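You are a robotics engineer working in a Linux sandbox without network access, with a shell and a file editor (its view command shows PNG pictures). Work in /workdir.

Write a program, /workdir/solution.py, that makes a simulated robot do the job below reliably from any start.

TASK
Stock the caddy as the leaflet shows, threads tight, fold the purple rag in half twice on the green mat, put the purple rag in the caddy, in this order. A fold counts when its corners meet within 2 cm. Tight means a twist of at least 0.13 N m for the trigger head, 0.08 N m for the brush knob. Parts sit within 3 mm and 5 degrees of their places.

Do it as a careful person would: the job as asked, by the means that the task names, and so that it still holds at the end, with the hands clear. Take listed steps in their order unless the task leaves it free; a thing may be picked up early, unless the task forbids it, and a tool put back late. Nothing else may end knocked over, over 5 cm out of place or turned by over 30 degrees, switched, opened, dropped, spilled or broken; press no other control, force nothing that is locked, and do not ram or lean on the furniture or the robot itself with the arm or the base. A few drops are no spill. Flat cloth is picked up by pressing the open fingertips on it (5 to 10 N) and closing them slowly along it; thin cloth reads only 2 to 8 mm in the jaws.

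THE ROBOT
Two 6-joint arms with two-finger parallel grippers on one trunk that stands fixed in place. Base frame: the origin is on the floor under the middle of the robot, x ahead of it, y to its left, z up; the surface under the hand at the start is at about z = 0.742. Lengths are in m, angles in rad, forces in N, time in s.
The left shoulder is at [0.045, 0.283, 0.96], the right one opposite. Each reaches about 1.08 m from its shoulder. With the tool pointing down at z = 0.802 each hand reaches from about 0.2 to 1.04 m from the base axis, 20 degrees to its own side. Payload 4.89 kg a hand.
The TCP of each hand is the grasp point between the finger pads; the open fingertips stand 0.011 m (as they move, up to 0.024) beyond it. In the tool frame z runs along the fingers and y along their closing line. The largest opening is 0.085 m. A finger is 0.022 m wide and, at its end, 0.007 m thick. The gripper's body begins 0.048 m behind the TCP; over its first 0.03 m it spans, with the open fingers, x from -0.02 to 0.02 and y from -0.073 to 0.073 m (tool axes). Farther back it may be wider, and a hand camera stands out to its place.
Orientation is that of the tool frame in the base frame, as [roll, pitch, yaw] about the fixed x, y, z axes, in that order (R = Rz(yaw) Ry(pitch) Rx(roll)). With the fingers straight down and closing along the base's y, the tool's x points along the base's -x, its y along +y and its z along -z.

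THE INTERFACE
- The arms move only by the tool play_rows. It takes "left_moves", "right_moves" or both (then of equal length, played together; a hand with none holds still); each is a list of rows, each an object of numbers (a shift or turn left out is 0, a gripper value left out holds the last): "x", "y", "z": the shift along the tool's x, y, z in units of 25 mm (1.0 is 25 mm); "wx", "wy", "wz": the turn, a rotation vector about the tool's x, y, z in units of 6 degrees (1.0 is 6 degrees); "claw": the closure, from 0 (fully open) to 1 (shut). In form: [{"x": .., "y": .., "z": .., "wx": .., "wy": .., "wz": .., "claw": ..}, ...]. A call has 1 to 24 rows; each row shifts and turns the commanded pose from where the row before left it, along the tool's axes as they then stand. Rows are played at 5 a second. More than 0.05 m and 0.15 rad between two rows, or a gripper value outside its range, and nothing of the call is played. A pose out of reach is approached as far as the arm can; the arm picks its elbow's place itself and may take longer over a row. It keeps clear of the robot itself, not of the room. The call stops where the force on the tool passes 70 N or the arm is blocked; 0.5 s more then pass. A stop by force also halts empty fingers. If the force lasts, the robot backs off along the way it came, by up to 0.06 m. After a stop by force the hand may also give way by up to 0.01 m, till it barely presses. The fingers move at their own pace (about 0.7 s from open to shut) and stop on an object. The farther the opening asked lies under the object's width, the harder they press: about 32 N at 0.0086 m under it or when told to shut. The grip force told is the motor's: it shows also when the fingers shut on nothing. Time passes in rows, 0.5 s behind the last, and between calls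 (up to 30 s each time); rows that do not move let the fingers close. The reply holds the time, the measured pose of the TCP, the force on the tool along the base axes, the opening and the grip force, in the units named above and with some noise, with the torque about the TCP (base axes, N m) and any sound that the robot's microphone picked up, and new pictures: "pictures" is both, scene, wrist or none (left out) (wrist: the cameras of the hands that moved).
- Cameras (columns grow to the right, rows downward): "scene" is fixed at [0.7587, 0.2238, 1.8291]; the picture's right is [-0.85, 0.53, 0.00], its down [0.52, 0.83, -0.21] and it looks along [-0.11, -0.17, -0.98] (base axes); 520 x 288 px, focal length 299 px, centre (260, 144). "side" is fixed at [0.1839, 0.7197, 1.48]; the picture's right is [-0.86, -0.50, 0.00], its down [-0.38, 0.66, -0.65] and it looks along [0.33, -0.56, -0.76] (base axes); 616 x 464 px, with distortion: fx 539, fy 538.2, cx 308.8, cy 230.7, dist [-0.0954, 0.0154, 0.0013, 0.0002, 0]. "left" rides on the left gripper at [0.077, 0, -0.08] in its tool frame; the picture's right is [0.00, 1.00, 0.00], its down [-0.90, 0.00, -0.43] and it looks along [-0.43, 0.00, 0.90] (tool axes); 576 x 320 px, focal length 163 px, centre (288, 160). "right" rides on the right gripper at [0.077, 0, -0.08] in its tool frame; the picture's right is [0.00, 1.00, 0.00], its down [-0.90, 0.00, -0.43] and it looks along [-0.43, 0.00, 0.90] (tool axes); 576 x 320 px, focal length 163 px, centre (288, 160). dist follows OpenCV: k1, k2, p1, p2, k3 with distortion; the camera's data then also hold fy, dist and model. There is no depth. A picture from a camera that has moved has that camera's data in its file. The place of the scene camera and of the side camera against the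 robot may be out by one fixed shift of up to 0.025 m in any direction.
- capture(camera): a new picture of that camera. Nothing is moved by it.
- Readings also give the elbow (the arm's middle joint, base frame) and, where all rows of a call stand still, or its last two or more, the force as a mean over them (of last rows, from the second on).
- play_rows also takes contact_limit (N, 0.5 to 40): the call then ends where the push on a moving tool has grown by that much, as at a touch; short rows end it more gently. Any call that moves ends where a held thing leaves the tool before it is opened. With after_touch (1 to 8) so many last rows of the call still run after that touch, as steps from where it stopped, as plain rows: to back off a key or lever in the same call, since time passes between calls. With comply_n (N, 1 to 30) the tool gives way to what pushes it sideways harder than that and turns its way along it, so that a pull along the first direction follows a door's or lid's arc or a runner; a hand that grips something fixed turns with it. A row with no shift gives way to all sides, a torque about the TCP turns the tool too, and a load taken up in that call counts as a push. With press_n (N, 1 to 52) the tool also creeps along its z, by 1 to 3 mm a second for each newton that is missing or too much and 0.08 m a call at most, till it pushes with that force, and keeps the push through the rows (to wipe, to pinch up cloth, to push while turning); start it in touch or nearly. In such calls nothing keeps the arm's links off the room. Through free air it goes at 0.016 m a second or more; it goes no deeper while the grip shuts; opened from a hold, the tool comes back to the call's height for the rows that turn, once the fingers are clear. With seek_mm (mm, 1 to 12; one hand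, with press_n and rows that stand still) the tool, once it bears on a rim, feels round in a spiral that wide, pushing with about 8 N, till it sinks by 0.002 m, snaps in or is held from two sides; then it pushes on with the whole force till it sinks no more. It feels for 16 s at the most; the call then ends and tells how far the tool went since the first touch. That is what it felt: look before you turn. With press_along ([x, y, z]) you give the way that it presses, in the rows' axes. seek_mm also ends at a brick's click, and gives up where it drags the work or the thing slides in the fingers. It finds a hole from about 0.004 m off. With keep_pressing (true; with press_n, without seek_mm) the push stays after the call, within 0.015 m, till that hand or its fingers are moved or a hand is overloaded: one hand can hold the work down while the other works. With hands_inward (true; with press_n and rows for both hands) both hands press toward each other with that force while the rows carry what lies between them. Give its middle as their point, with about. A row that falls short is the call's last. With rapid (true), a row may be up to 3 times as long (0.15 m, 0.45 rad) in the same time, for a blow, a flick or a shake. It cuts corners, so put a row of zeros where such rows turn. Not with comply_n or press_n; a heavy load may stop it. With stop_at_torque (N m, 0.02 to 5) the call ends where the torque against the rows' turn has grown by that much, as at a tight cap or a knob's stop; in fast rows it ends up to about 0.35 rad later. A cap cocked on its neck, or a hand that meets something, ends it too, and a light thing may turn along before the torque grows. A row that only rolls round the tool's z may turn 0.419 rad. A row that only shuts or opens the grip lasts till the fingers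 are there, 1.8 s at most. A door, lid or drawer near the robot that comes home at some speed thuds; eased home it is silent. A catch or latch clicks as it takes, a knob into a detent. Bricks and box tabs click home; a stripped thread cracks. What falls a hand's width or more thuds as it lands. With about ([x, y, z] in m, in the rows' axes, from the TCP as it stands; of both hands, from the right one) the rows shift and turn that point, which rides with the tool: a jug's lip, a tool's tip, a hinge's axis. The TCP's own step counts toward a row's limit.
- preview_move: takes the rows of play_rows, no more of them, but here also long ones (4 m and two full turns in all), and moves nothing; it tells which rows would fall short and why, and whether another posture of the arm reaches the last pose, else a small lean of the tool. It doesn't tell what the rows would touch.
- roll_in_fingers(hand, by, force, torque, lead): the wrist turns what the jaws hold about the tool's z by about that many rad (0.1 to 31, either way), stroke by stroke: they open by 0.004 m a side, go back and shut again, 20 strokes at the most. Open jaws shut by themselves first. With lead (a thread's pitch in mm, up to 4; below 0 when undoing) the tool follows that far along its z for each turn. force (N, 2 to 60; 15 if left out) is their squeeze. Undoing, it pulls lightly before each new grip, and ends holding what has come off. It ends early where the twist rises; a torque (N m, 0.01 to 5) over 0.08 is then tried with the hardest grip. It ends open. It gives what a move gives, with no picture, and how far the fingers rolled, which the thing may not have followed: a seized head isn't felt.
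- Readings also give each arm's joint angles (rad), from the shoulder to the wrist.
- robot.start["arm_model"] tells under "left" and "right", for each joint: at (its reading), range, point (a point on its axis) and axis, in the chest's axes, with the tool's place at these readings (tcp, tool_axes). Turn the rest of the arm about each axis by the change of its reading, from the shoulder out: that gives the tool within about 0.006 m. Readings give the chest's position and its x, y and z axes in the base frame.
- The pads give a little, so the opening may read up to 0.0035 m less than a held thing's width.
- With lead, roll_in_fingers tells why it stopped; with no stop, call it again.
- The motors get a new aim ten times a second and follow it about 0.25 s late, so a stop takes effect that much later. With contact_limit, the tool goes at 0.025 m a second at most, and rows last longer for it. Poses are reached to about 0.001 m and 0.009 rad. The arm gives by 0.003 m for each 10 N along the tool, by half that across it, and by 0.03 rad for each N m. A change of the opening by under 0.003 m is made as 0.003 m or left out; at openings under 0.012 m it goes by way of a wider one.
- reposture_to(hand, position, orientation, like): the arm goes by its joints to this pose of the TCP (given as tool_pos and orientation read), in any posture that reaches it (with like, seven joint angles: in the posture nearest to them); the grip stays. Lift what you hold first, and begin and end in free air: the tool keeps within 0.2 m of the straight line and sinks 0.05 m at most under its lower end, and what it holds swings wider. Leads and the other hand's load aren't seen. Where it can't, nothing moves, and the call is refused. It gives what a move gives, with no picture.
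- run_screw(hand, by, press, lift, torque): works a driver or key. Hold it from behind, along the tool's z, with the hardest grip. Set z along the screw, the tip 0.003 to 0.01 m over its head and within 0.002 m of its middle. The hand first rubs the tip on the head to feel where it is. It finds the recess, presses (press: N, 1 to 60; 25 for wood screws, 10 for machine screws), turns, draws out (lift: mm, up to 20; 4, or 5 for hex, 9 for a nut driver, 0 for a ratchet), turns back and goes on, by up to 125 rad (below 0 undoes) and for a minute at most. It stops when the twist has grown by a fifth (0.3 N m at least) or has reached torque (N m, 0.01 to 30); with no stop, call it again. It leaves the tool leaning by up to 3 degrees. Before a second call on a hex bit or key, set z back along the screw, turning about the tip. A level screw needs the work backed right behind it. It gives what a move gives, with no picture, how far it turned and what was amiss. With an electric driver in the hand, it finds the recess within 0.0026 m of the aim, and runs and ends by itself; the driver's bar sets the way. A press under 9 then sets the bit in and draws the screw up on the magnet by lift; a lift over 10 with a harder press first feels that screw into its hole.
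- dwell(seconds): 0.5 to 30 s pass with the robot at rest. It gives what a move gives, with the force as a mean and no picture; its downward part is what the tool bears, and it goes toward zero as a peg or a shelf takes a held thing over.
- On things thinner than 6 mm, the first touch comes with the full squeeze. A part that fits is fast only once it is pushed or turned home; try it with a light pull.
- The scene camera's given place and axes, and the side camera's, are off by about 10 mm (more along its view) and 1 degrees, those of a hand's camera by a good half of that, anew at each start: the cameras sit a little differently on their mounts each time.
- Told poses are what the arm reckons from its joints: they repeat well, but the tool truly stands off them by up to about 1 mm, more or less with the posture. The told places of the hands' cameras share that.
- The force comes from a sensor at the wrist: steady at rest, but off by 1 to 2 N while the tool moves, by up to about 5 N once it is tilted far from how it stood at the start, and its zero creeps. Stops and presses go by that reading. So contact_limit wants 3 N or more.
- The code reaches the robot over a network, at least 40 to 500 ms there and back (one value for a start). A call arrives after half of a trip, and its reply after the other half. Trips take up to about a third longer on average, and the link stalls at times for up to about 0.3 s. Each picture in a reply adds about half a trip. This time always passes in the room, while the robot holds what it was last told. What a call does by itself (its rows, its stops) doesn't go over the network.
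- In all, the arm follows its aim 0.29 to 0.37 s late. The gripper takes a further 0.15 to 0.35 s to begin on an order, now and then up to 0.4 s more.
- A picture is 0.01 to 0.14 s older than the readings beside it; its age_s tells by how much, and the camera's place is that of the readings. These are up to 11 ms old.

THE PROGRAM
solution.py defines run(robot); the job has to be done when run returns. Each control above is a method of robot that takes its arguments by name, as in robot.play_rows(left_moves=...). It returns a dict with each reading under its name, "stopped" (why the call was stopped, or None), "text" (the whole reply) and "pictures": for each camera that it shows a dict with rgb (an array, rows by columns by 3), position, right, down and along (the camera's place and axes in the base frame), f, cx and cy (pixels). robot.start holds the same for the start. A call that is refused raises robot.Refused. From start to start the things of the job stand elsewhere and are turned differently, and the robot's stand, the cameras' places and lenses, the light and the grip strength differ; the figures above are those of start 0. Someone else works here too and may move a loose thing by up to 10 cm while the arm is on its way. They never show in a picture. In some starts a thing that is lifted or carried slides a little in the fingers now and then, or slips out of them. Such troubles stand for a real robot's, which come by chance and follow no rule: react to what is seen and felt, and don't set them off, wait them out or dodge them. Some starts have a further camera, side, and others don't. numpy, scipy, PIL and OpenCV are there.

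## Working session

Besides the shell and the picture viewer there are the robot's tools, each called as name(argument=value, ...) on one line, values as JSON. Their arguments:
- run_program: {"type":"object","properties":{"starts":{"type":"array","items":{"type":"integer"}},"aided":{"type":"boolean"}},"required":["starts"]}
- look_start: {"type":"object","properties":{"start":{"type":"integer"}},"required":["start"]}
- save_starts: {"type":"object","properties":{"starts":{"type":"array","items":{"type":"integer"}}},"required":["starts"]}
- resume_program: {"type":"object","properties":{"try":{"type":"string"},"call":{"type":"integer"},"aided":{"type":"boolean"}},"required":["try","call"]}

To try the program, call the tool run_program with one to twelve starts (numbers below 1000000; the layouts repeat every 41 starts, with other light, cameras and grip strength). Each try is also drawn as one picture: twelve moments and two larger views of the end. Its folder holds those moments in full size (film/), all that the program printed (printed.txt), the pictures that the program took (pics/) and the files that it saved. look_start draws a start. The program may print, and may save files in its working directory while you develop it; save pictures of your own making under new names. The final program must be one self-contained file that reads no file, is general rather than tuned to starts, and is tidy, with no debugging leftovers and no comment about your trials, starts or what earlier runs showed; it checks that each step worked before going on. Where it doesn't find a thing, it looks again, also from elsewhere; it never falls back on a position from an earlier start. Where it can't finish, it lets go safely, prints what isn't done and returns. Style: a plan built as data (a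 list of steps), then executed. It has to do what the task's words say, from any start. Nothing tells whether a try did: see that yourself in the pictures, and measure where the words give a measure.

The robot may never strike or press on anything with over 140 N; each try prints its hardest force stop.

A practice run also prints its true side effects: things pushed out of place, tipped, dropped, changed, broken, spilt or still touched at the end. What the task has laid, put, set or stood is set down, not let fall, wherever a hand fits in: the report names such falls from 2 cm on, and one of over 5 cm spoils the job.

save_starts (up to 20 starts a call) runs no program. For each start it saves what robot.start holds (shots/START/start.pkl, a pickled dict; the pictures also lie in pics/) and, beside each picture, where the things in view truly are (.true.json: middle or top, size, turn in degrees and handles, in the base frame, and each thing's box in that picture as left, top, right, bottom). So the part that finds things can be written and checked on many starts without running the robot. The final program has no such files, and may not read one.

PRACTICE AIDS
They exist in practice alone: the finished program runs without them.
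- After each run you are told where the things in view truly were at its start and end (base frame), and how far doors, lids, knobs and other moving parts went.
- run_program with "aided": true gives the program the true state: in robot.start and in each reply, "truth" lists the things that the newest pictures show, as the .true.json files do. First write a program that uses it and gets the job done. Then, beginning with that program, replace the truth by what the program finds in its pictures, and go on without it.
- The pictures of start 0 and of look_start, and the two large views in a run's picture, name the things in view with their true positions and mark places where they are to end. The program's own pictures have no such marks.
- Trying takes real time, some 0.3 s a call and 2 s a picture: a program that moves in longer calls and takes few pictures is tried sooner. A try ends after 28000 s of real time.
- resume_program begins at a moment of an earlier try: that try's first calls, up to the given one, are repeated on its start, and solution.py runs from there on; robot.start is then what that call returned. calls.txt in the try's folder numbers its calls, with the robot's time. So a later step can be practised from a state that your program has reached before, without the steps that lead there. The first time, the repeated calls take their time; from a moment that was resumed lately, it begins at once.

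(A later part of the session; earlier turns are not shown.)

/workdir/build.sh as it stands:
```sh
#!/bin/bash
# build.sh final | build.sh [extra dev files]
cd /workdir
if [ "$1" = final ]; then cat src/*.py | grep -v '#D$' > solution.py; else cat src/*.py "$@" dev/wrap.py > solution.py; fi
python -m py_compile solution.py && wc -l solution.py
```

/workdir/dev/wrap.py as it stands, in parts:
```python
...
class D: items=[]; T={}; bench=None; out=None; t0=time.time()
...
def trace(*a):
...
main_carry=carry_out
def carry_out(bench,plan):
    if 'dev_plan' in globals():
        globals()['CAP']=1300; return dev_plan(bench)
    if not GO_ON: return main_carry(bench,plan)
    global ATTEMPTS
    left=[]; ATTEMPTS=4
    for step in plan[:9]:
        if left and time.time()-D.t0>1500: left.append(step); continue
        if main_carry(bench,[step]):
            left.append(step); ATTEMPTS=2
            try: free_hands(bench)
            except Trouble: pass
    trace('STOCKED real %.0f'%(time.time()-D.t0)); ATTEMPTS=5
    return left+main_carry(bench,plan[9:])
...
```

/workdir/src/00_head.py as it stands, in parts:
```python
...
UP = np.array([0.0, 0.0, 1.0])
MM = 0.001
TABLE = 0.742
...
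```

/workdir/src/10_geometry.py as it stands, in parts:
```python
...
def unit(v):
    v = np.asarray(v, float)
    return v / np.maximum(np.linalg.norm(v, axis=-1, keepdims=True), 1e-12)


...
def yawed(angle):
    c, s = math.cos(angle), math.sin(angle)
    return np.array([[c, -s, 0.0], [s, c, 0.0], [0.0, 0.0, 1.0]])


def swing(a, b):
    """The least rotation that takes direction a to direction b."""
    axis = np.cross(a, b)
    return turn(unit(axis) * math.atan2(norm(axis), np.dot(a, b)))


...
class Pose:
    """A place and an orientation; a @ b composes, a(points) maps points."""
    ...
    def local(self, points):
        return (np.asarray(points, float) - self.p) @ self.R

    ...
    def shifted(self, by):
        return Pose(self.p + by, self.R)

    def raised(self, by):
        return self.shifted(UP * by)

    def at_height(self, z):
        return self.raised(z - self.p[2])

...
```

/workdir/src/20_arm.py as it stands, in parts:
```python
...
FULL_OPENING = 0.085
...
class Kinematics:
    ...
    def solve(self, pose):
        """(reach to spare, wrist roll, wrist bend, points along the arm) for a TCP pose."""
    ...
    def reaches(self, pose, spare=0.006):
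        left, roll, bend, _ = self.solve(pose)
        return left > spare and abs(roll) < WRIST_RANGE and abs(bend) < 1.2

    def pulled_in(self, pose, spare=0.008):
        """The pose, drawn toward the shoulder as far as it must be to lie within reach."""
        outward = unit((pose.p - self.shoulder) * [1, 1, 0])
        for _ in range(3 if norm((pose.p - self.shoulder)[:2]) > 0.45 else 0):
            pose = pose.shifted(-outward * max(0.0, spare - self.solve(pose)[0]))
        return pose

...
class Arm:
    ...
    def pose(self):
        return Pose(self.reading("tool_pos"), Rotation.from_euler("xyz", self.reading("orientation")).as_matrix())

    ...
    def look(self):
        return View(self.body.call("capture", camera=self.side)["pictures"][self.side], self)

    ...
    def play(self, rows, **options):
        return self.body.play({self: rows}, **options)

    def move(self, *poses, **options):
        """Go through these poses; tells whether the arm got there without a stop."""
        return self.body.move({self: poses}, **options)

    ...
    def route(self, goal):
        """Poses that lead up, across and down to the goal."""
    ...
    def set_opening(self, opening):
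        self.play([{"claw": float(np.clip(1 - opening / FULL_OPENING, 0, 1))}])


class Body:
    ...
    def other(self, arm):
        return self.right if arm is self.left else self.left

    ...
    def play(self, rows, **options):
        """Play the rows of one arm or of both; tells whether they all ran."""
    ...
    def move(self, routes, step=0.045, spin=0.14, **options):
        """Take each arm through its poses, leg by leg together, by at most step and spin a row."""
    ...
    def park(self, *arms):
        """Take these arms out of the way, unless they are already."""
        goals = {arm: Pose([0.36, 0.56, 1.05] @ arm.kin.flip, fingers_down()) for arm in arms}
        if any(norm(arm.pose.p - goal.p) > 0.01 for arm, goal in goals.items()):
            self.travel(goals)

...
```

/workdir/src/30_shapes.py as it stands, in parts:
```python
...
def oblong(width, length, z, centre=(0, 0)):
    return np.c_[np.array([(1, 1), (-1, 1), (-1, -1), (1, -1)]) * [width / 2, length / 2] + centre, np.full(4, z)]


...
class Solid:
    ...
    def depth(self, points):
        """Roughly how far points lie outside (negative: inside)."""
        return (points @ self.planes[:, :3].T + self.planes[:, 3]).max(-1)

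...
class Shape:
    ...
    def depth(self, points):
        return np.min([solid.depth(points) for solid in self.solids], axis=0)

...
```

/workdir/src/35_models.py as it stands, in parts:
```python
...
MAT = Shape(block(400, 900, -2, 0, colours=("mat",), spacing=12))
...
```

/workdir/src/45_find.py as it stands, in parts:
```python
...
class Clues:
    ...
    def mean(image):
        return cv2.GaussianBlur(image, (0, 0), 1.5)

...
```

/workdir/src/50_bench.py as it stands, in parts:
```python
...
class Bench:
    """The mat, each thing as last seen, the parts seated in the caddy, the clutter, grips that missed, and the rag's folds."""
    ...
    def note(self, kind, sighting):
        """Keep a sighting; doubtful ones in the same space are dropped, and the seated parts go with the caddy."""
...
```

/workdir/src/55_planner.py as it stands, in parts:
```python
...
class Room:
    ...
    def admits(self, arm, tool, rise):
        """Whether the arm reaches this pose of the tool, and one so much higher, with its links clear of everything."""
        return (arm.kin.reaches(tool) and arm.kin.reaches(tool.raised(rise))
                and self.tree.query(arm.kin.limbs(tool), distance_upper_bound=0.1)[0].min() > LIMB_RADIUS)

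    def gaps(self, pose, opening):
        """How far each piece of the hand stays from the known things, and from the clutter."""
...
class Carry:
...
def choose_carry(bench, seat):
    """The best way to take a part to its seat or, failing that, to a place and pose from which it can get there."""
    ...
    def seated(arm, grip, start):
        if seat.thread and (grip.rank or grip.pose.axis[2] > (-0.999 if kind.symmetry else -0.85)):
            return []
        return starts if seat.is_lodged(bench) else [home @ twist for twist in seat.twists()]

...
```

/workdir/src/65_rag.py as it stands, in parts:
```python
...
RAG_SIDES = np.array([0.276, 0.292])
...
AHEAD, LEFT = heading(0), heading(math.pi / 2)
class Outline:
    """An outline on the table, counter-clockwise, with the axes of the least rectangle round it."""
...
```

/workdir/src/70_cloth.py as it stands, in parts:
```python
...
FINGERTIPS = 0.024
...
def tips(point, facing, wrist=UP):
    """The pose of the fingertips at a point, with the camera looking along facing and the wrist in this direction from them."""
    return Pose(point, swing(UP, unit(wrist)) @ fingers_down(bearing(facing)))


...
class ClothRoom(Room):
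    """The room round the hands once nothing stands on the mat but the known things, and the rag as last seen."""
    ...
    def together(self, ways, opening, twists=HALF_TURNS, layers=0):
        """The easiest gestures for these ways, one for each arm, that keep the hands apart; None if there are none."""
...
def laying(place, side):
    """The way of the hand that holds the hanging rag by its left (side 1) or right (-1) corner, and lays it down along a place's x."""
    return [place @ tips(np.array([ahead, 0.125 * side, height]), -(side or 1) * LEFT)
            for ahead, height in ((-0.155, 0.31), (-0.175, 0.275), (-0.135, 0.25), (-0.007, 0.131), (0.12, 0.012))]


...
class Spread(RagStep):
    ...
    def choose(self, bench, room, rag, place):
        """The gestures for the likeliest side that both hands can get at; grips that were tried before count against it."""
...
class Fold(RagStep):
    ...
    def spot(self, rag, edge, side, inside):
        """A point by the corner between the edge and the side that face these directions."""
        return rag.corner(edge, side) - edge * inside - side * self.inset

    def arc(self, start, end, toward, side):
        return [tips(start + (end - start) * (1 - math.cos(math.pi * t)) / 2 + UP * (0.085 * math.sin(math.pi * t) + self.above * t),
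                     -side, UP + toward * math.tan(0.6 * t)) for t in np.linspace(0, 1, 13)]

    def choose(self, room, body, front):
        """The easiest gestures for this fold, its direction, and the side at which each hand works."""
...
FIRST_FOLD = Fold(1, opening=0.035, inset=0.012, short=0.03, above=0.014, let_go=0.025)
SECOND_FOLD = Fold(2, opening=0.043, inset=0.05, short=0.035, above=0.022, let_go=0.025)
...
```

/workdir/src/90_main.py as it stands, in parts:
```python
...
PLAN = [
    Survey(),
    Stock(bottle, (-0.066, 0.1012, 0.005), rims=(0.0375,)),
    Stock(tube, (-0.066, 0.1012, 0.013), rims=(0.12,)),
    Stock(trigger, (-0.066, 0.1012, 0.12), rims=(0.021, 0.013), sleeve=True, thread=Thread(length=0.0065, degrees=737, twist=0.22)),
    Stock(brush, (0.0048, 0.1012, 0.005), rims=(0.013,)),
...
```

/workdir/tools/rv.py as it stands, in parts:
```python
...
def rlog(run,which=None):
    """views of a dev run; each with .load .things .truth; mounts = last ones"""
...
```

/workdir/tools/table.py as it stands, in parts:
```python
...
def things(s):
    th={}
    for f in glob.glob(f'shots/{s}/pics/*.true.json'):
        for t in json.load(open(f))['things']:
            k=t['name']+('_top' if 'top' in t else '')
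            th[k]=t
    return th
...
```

```bash
cd /workdir; export OMP_NUM_THREADS=1; cat > tools/t37.py <<'E'
exec(open('tools/rv.py').read().split("if __name__")[0])
def G(gs): return ' '.join('%s%d/%d~%d'%(g.arm.side[0],math.degrees(g.twist),round(180-math.degrees(g.poses[0].tilt)),round(g.cost*10)) for g in gs) if gs else 'NONE'
for a in sys.argv[1:]:
    run,i=a.split(':'); i=int(i); b,V=rlog(run,[i]); v=V[i]; bench=Bench(b); bench.mat=v.mat; bench.things=v.things; bench.clutter=b.clutter; bench.rag=None
    room=ClothRoom(bench); print(a,bench.mat.p.round(3),bench.mat.yaw)
    for aside in np.arange(-0.28,-0.03,0.04):
        (width,length)=RAG_SIDES; nearest=MAT.vertices[:,0].min()+0.012+length/2
        place=bench.mat@Pose([max(nearest,min(0.64-bench.mat.p[0],0.03)),aside,0])
        flat,halved=(Outline(place(oblong(share*length+0.016,width,0,((share-1)*length/2,0)))) for share in (1,0.5))
        out='%.2f on %.3f lay %s'%(aside,MAT.depth(bench.mat.local(flat.points)).max(),G(room.together({b.left:laying(place,1)[::2],b.right:laying(place,-1)[::2]},0.035)))
        for fold,room.rag in ((FIRST_FOLD,flat),(SECOND_FOLD,halved)): out+=' | '+G(fold.choose(room,b,-place.R[:,0])[0])
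        room.rag=flat
        for arm,side in ((b.left,LEFT),(b.right,-LEFT)):
            way=FIRST_FOLD.arc(FIRST_FOLD.spot(flat,AHEAD,side,.013),FIRST_FOLD.spot(flat,-AHEAD,side,.03),-AHEAD,side); why=''
            for t in way:
                p=t@Pose(-FINGERTIPS*UP); k,c=room.gaps(p.raised(.005),.035)
                why+='R' if not arm.kin.reaches(p,.012) else 'L' if not room.admits(arm,p,.03) else 'K' if k.min()<.004 else 'C' if c.min()<=0 else '.'
            out+=' '+why
        print(out)
E
python tools/t37.py 027_start217:19 027_start218:23 027_start221:26
```

```text
027_start217:19 [ 0.55  -0.01   0.742] -0.001725988468250369
-0.28 on 0.000 lay l0/0~0 r0/0~0 | NONE | r0/0~0 ............. C........RRRR
-0.24 on 0.000 lay l0/0~0 r0/0~0 | NONE | r0/0~0 ............L .........RRRR
-0.20 on 0.000 lay l0/0~0 r0/0~0 | NONE | r0/0~0 ..........LLL ..........RRR
-0.16 on 0.000 lay l0/0~0 r0/0~0 | NONE | r0/0~0 ..........LLL ..........RRR
-0.12 on 0.000 lay l0/0~0 r0/0~0 | NONE | r0/0~0 ..........LLL ...........RR
-0.08 on 0.000 lay l0/0~0 r0/0~0 | NONE | r0/0~0 ..........LLL ............R
-0.04 on 0.000 lay l180/0~2 r0/0~0 | NONE | NONE KKKK.....LLLL .............
027_start218:23 [0.55  0.042 0.742] -0.0012673219224392193
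-0.28 on 0.000 lay l0/0~0 r0/0~0 | NONE | r0/0~0 ............. C........RRRR
-0.24 on 0.000 lay l0/0~0 r0/0~0 | l0/0~0 r0/6~4 | r0/0~0 ............. ..........RRR
-0.20 on 0.000 lay l0/0~0 r0/0~0 | l0/0~2 r0/0~3 | r0/0~0 ............L ..........RRR
-0.16 on 0.000 lay l0/0~0 r0/0~0 | l0/0~0 r0/0~2 | r0/0~0 ............. ...........RR
-0.12 on 0.000 lay l0/0~0 r0/0~0 | l180/0~2 r0/6~0 | r0/0~0 .....KK..KKKK .............
-0.08 on 0.000 lay l0/0~0 r0/0~0 | NONE | NONE .....KK..KKKK .............
-0.04 on 0.000 lay l0/0~0 r0/0~0 | NONE | NONE ....KKKKKKKKK .............
027_start221:26 [ 0.749 -0.061  0.742] -0.0017668177966911373
-0.28 on 0.000 lay NONE | NONE | r0/0~0 RRRRR........ .............
-0.24 on 0.000 lay l0/0~4 r0/0~0 | NONE | r0/0~0 RRRR......... .............
-0.20 on 0.000 lay l0/0~3 r0/0~0 | NONE | r0/0~0 RRR.......... .............
-0.16 on 0.000 lay l0/0~2 r0/0~0 | l0/15~8 r0/6~0 | r0/0~0 RR........... .............
-0.12 on 0.000 lay l0/0~0 r0/0~0 | l0/5~3 r0/6~0 | r0/0~0 R............ .............
-0.08 on 0.000 lay l0/0~0 r0/0~0 | l180/0~2 r0/0~0 | r0/0~0 KKK.......... .............
-0.04 on 0.000 lay l180/0~2 r0/0~0 | l180/0~2 r0/0~0 | r0/0~0 KKKK......... .............
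```

```bash
cd /workdir; export OMP_NUM_THREADS=1; grep -n "^def clutter" -A26 src/45_find.py | cut -c1-200; grep -n "^BENCH" src/*.py; grep -n "def gripper_shape" -A16 src/*.py | cut -c1-200; cat > tools/t38.py <<'E'
exec(open('tools/rv.py').read().split("if __name__")[0])
b,V=rlog('027_start217',[0])
for x in (0.46,0.5):
  for y in (-0.42,-0.3,-0.2):
    for tw in (0,np.pi):
        p=tips(np.array([x,y,TABLE+.014]),LEFT,UP-AHEAD*math.tan(.6))@Pose(R=yawed(tw))@Pose(-FINGERTIPS*UP); s=b.right.kin.solve(p); print(x,y,round(tw),np.round(s[:3],2),s[3].round(2).tolist())
E
python tools/t38.py
```

```text
239:def clutter(views, mat, things):
240-    """Points on all that stands on the table besides the known things."""
241-    cell, points = 0.008, raised_points(views, mat)
242-    for thing in things:
243-        points = points[thing.shape.depth(thing.pose.local(points)) > 0.015]
244-    points = mat.local(points[(points[:, 2] < TABLE + 0.08) | (MAT.depth(mat.local(points) * [1, 1, 0]) > MM)])
245-    plan = plan_grid(*[np.arange(low - 0.06, high + 0.1, cell) for low, high in BENCH.T], 0.0)
246-    heights = np.zeros(plan.shape[:2])
247-    np.maximum.at(heights, tuple(np.rint((points - plan[0, 0])[:, :2] / cell).astype(int).T), points[:, 2])
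248-    # Plain dark boxes show their height only here and there.
249-    dim = mostly(views, mat(plan), lambda view: view.light < TABLE_LIGHT / 2) & (MAT.depth(plan) > 0.01)
250-    patches, count = ndimage.label(ndimage.binary_opening(dim, np.ones((3, 3))))
251-    tops = np.r_[0, ndimage.maximum(ndimage.maximum_filter(heights, 3), patches, np.arange(count) + 1)]
252-    small = np.bincount(patches.ravel()) * cell ** 2 < 0.012
253-    rag = 0.01 * mostly(views, mat(plan), lambda view: view.mask("purple"))
254-    heights = np.maximum(np.maximum(heights, (tops * small)[patches]), np.maximum(rag, leaflet_heights(points, plan)))
255-    lowest = ndimage.minimum_filter(heights, 3)
256-    return mat(np.vstack([(plan + UP * (heights - down)[..., None])[heights - down > np.maximum(lowest - cell, 0)]
257-                          for down in np.arange(0, 0.3, cell)]))
258-
259-
src/45_find.py:3:BENCH = np.array([[-0.26, -0.56], [0.40, 0.62]])
src/40_vision.py:45:def gripper_shape(opening):
src/40_vision.py-46-    return gripper_at(round(opening / MM))
src/40_vision.py-47-
src/40_vision.py-48-
src/40_vision.py-49-@functools.cache
src/40_vision.py-50-def gripper_at(millimetres):
src/40_vision.py-51-    """The gripper and the wrist in the tool frame: fingers, their links, palm, body, the box behind it, camera, wrist."""
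src/40_vision.py-52-    half, tip = millimetres / 2, finger_reach(millimetres * MM) / MM
src/40_vision.py-53-    solids = []
src/40_vision.py-54-    for sign in (-1, 1):
src/40_vision.py-55-        def cut(width, inner, outer, z):
src/40_vision.py-56-            return oblong(width, outer - inner, z, (0, sign * (inner + outer) / 2))
src/40_vision.py-57-        solids += [Solid(cut(22, half, half + 7, tip), cut(22, half, half + 9, tip - 20), cut(24, half, half + 14, tip - 38)),
src/40_vision.py-58-                   Solid(cut(28, half + 1, half + 17, tip - 38), cut(38, half + 2, half + 30, tip - 56),
src/40_vision.py-59-                         cut(40, 2, min(73, half + 48), -66), cut(40, 0, min(66, half + 50), -92))]
src/40_vision.py-60-    return Shape(*solids, block(42, 76, -85, -48), block(42, 88, -105, -83), rod(78, -200, -96), block(32, 38, -124, -80, (-45, 0)),
src/40_vision.py-61-                 block(50, 30, -120, -88, (56, 0)), block(38, 32, -108, -72, (84, 0)), rod(84, -300, -200))
0.46 -0.42 0 [-0.07 -2.05 -0.31] [[0.29, -0.56, 1.29], [0.16, -0.49, 0.93], [0.24, -0.37, 0.93], [0.31, -0.42, 0.98]]
0.46 -0.42 3 [-0.07  1.09 -0.31] [[0.29, -0.56, 1.29], [0.16, -0.49, 0.93], [0.24, -0.37, 0.93], [0.31, -0.42, 0.98]]
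0.46 -0.3 0 [-0.03 -1.62 -0.03] [[0.32, -0.43, 1.3], [0.22, -0.43, 0.92], [0.23, -0.3, 0.92], [0.31, -0.3, 0.98]]
0.46 -0.3 3 [-0.03  1.52 -0.03] [[0.32, -0.43, 1.3], [0.22, -0.43, 0.92], [0.23, -0.3, 0.92], [0.31, -0.3, 0.98]]
0.46 -0.2 0 [ 0.02 -1.31  0.17] [[0.29, -0.35, 1.31], [0.27, -0.35, 0.92], [0.23, -0.23, 0.92], [0.31, -0.2, 0.98]]
0.46 -0.2 3 [0.02 1.83 0.17] [[0.29, -0.35, 1.31], [0.27, -0.35, 0.92], [0.23, -0.23, 0.92], [0.31, -0.2, 0.98]]
0.5 -0.42 0 [-0.02 -1.98 -0.26] [[0.27, -0.53, 1.31], [0.21, -0.5, 0.92], [0.27, -0.38, 0.92], [0.35, -0.42, 0.98]]
0.5 -0.42 3 [-0.02  1.16 -0.26] [[0.27, -0.53, 1.31], [0.21, -0.5, 0.92], [0.27, -0.38, 0.92], [0.35, -0.42, 0.98]]
0.5 -0.3 0 [ 0.01 -1.61 -0.03] [[0.3, -0.43, 1.31], [0.26, -0.43, 0.92], [0.27, -0.3, 0.92], [0.35, -0.3, 0.98]]
0.5 -0.3 3 [ 0.01  1.53 -0.03] [[0.3, -0.43, 1.31], [0.26, -0.43, 0.92], [0.27, -0.3, 0.92], [0.35, -0.3, 0.98]]
0.5 -0.2 0 [ 0.06 -1.34  0.15] [[0.29, -0.36, 1.31], [0.31, -0.35, 0.92], [0.27, -0.22, 0.92], [0.35, -0.2, 0.98]]
0.5 -0.2 3 [0.06 1.8  0.15] [[0.29, -0.36, 1.31], [0.31, -0.35, 0.92], [0.27, -0.22, 0.92], [0.35, -0.2, 0.98]]
```

```bash
cd /workdir; export OMP_NUM_THREADS=1; cat > tools/t38.py <<'E'
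exec(open('tools/rv.py').read().split("if __name__")[0])
b,V=rlog('027_start217',[0]); print(np.round(b.robot.start['arm_model']['right']['range'],2).tolist(), b.right.kin.upper,b.right.kin.fore,b.right.kin.link,b.right.kin.hand)
E
python tools/t38.py; grep -l "fall short\|fell short\|out of reach\|robot itself" runs/*/dev.txt runs/*/printed.txt 2>/dev/null | head; sed -n 1,12p runs/027_start221/calls.txt | cut -c1-150; ls runs/027_start221; grep -n "pinch\|=====" runs/027_start221/dev.txt | sed -n 1,30p | cut -c1-120
```

```text
[[-2.97, 2.97], [-1.66, 1.95], [0.0, 0.0], [0.03, 2.86], [-1.15, 4.76], [-2.97, 2.97], [-3.05, 3.05]] 0.4249794847578013 0.3920540882136413 0.09996855678091696 0.2420500620419376
1 3.5 s play_rows
2 3.6 s capture
3 3.9 s capture
4 8.1 s play_rows
5 8.2 s capture
6 8.6 s capture
7 11.6 s play_rows
8 11.8 s capture
9 12.1 s capture
10 17.9 s play_rows
11 21.7 s play_rows
12 21.9 s capture
calls.txt
dev.txt
film
film.png
log.pkl
pics
printed.txt
solution.py
1:   0 #0 v-1 ===== look over the bench
13:  26 #16 v9 ===== clear
36: 284 #93 v24 ===== spread the rag on the mat
46: 315 #102 v26   pinch right w 7.7 dz 4.7 [-1.5 -0.4  6.9]
54: 349 #112 v28   pinch left w 5.9 dz 1.3 [-0.5 -3.4  6.9]
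55: 361 #114 v28   pinch right w 6.5 dz 1.3 [-1.   1.4  7.2]
61: 384 #124 v30 ===== fold the rag the first time
66: 399 #131 v32   pinch left w 0.0 dz 1.9 [-3.  -1.4  6.8]
68: 403 #133 v32 ===== fold the rag the first time
74: 444 #147 v37   pinch left w 6.8 dz 2.6 [-2.4 -0.1  7.7]
75: 452 #149 v37   pinch right w 0.0 dz 2.0 [-1.6  0.1  6.3]
77: 455 #151 v37 ===== fold the rag the first time
83: 499 #165 v42   pinch left w 8.7 dz 2.7 [-1.2 -1.7  6.5]
84: 507 #167 v42   pinch right w 0.0 dz 1.8 [0.9 0.6 6.6]
86: 511 #169 v42 ===== fold the rag the first time
92: 555 #183 v47   pinch left w 5.3 dz 2.5 [-2.   0.2  7. ]
108:    pinch(body, gestures, self.opening)
110:  File "solution.py", line 1944, in pinch
```

```bash
cd /workdir; cat > dev/x1.py <<'E'


class Clear:
    def __str__(self): return "clear"
    def recover(self,bench):
        for arm in bench.body.arms: arm.load=None
    def do(self,bench):
        for step in STOCK:
            kind=step.kind
            if kind in bench.things and bench.mat.local(bench.things[kind].middle)[1]<0.14:
                c=choose_carry(bench,step); a=c.arm; goal=c.start@c.grip.pose; bench.body.park(bench.body.other(a))
                a.set_opening(c.grip.opening); up=goal.shifted(-0.06*goal.axis)
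                bench.body.move({a:a.route(up)+[goal]}); a.set_opening(0); del bench.things[kind]
                a.move(a.pose.raised(0.16)); a.move(a.kin.pulled_in(Pose([min(bench.mat.p[0]-0.27,0.4),(0.5 if a.side=='left' else -0.5),1.08],a.pose.R))); a.set_opening(0.085)
        for step in STOCK: bench.seated[step.kind]=step.place
        bench.note(caddy,bench.things[caddy])
STOCK=PLAN[1:9]; CLOTH=PLAN[9:]
E
cat > dev/x2.py <<'E'
SETS={'A':(35,6.5,3.5),'B':(35,3,0),'C':(50,6.5,3.5),'D':(50,-9,0),'E':(62,6.5,3.5),'F':(62,-9,0),'G':(42,6.5,3.5),'H':(35,-9,0)}
def dev_plan(bench):
    b=bench.body; rng=np.random.default_rng(int(re.findall(r'start(\d+)',os.getcwd())[-1]))
    main_carry(bench,[PLAN[0],Clear()]); trace('LAP real %.0f'%(time.time()-D.t0))
    P=bench.mat@Pose([0.02,-0.2,0]); globals()['work_place']=lambda bench:P
    FIRST_FOLD.choose=lambda *a:(True,)
    if main_carry(bench,CLOTH[:1]): return []
    trace('LAP real %.0f'%(time.time()-D.t0))
    while time.time()-D.t0<1500:
        b.right.look(); C=np.array(D.T['purple rag']['own_corners']); o=np.argsort(C[:,0])
        far=C[:,0].mean()<P.p[0]; ids=o[2:] if far else o[:2]; ids=ids[np.argsort(-C[ids,1])]
        e=unit((C[ids[1]]-C[ids[0]])*[1,1,0]); n=np.cross(UP,e)*(1 if far else -1)
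        if D.T['purple rag']['lies_open']<0.85:
            bench.rag=Outline(P(oblong(*RAG_SIDES,0)))
            if main_carry(bench,CLOTH[:1]): break
            continue
        G={}; S={}
        for arm,i,s in zip(b.arms,ids,(1,-1)):
            k=rng.choice(list(SETS)); op,gap,dip=np.array(SETS[k])*MM; inset=rng.choice([0.010,0.02])
            p=C[i]*[1,1,0]+UP*TABLE+s*e*inset+n*(0.002+gap-op/2); t=tips(p,s*e)
            G[arm]=Pose(p,swing(UP,UP*op+n*dip)@t.R)@Pose(-FINGERTIPS*UP); S[arm]=(k,op,gap,inset,rng.choice([7,11]),rng.choice([8,13]),(C[i,2]-TABLE)*1000,i)
        b.play({a:[{'claw':1-S[a][1]/FULL_OPENING}] for a in G}); b.move({a:[a.pose.at_height(max(a.pose.p[2],TABLE+0.07)),g.raised(0.045),g.raised(0.016)] for a,g in G.items()})
        W={}
        for a,g in G.items():
            k,op,gap,inset,force,rows,cz,i=S[a]; claw=1-op/FULL_OPENING
            a.move(g.raised(-0.008),step=0.004,contact_limit=4)
            ran=a.play([{'claw':float(c)} for c in [claw,*np.linspace(claw,1,rows),1.0,1.0]],press_n=float(force),press_along=(-a.pose.R[2]).tolist())
            if not ran: a.play([{'claw':1.0}]*4,press_n=float(force),press_along=(-a.pose.R[2]).tolist())
            W[a]=(a.opening*1000,(a.pose.p[2]-g.p[2])*1000,ran)
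        b.move({a:[g.raised(0.05)] for a,g in G.items()},step=0.02)
        for a in G: print('TRIAL',a.side[0],int(far),S[a][0],'%.0f %d %d %.0f %d'%(S[a][3]*1000,*S[a][4:]),'%.1f %.1f %d'%W[a],'%.1f'%(a.opening*1000),file=D.out,flush=True)
        b.move({a:[g.raised(0.012).shifted(n*0.008)] for a,g in G.items()},step=0.02)
        b.play({a:[{'claw':0.6}] for a in G}); b.move({a:[g.raised(0.08).shifted(n*0.03)] for a,g in G.items()},step=0.025)
    return []
E
sed -i "s/globals()\['CAP'\]=1300/globals()['CAP']=1600/" dev/wrap.py; ./build.sh dev/x1.py dev/x2.py
```

```text
2430 solution.py
```

```bash
cd /workdir; sed -i 's/P=bench.mat@Pose(\[0.02,-0.2,0\])/P=bench.mat@Pose([np.clip(0.64-bench.mat.p[0],-0.04,0.02),-0.12 if bench.mat.p[0]>0.68 else -0.19,0])/' dev/x2.py; ./build.sh dev/x1.py dev/x2.py
```

```text
2430 solution.py
```

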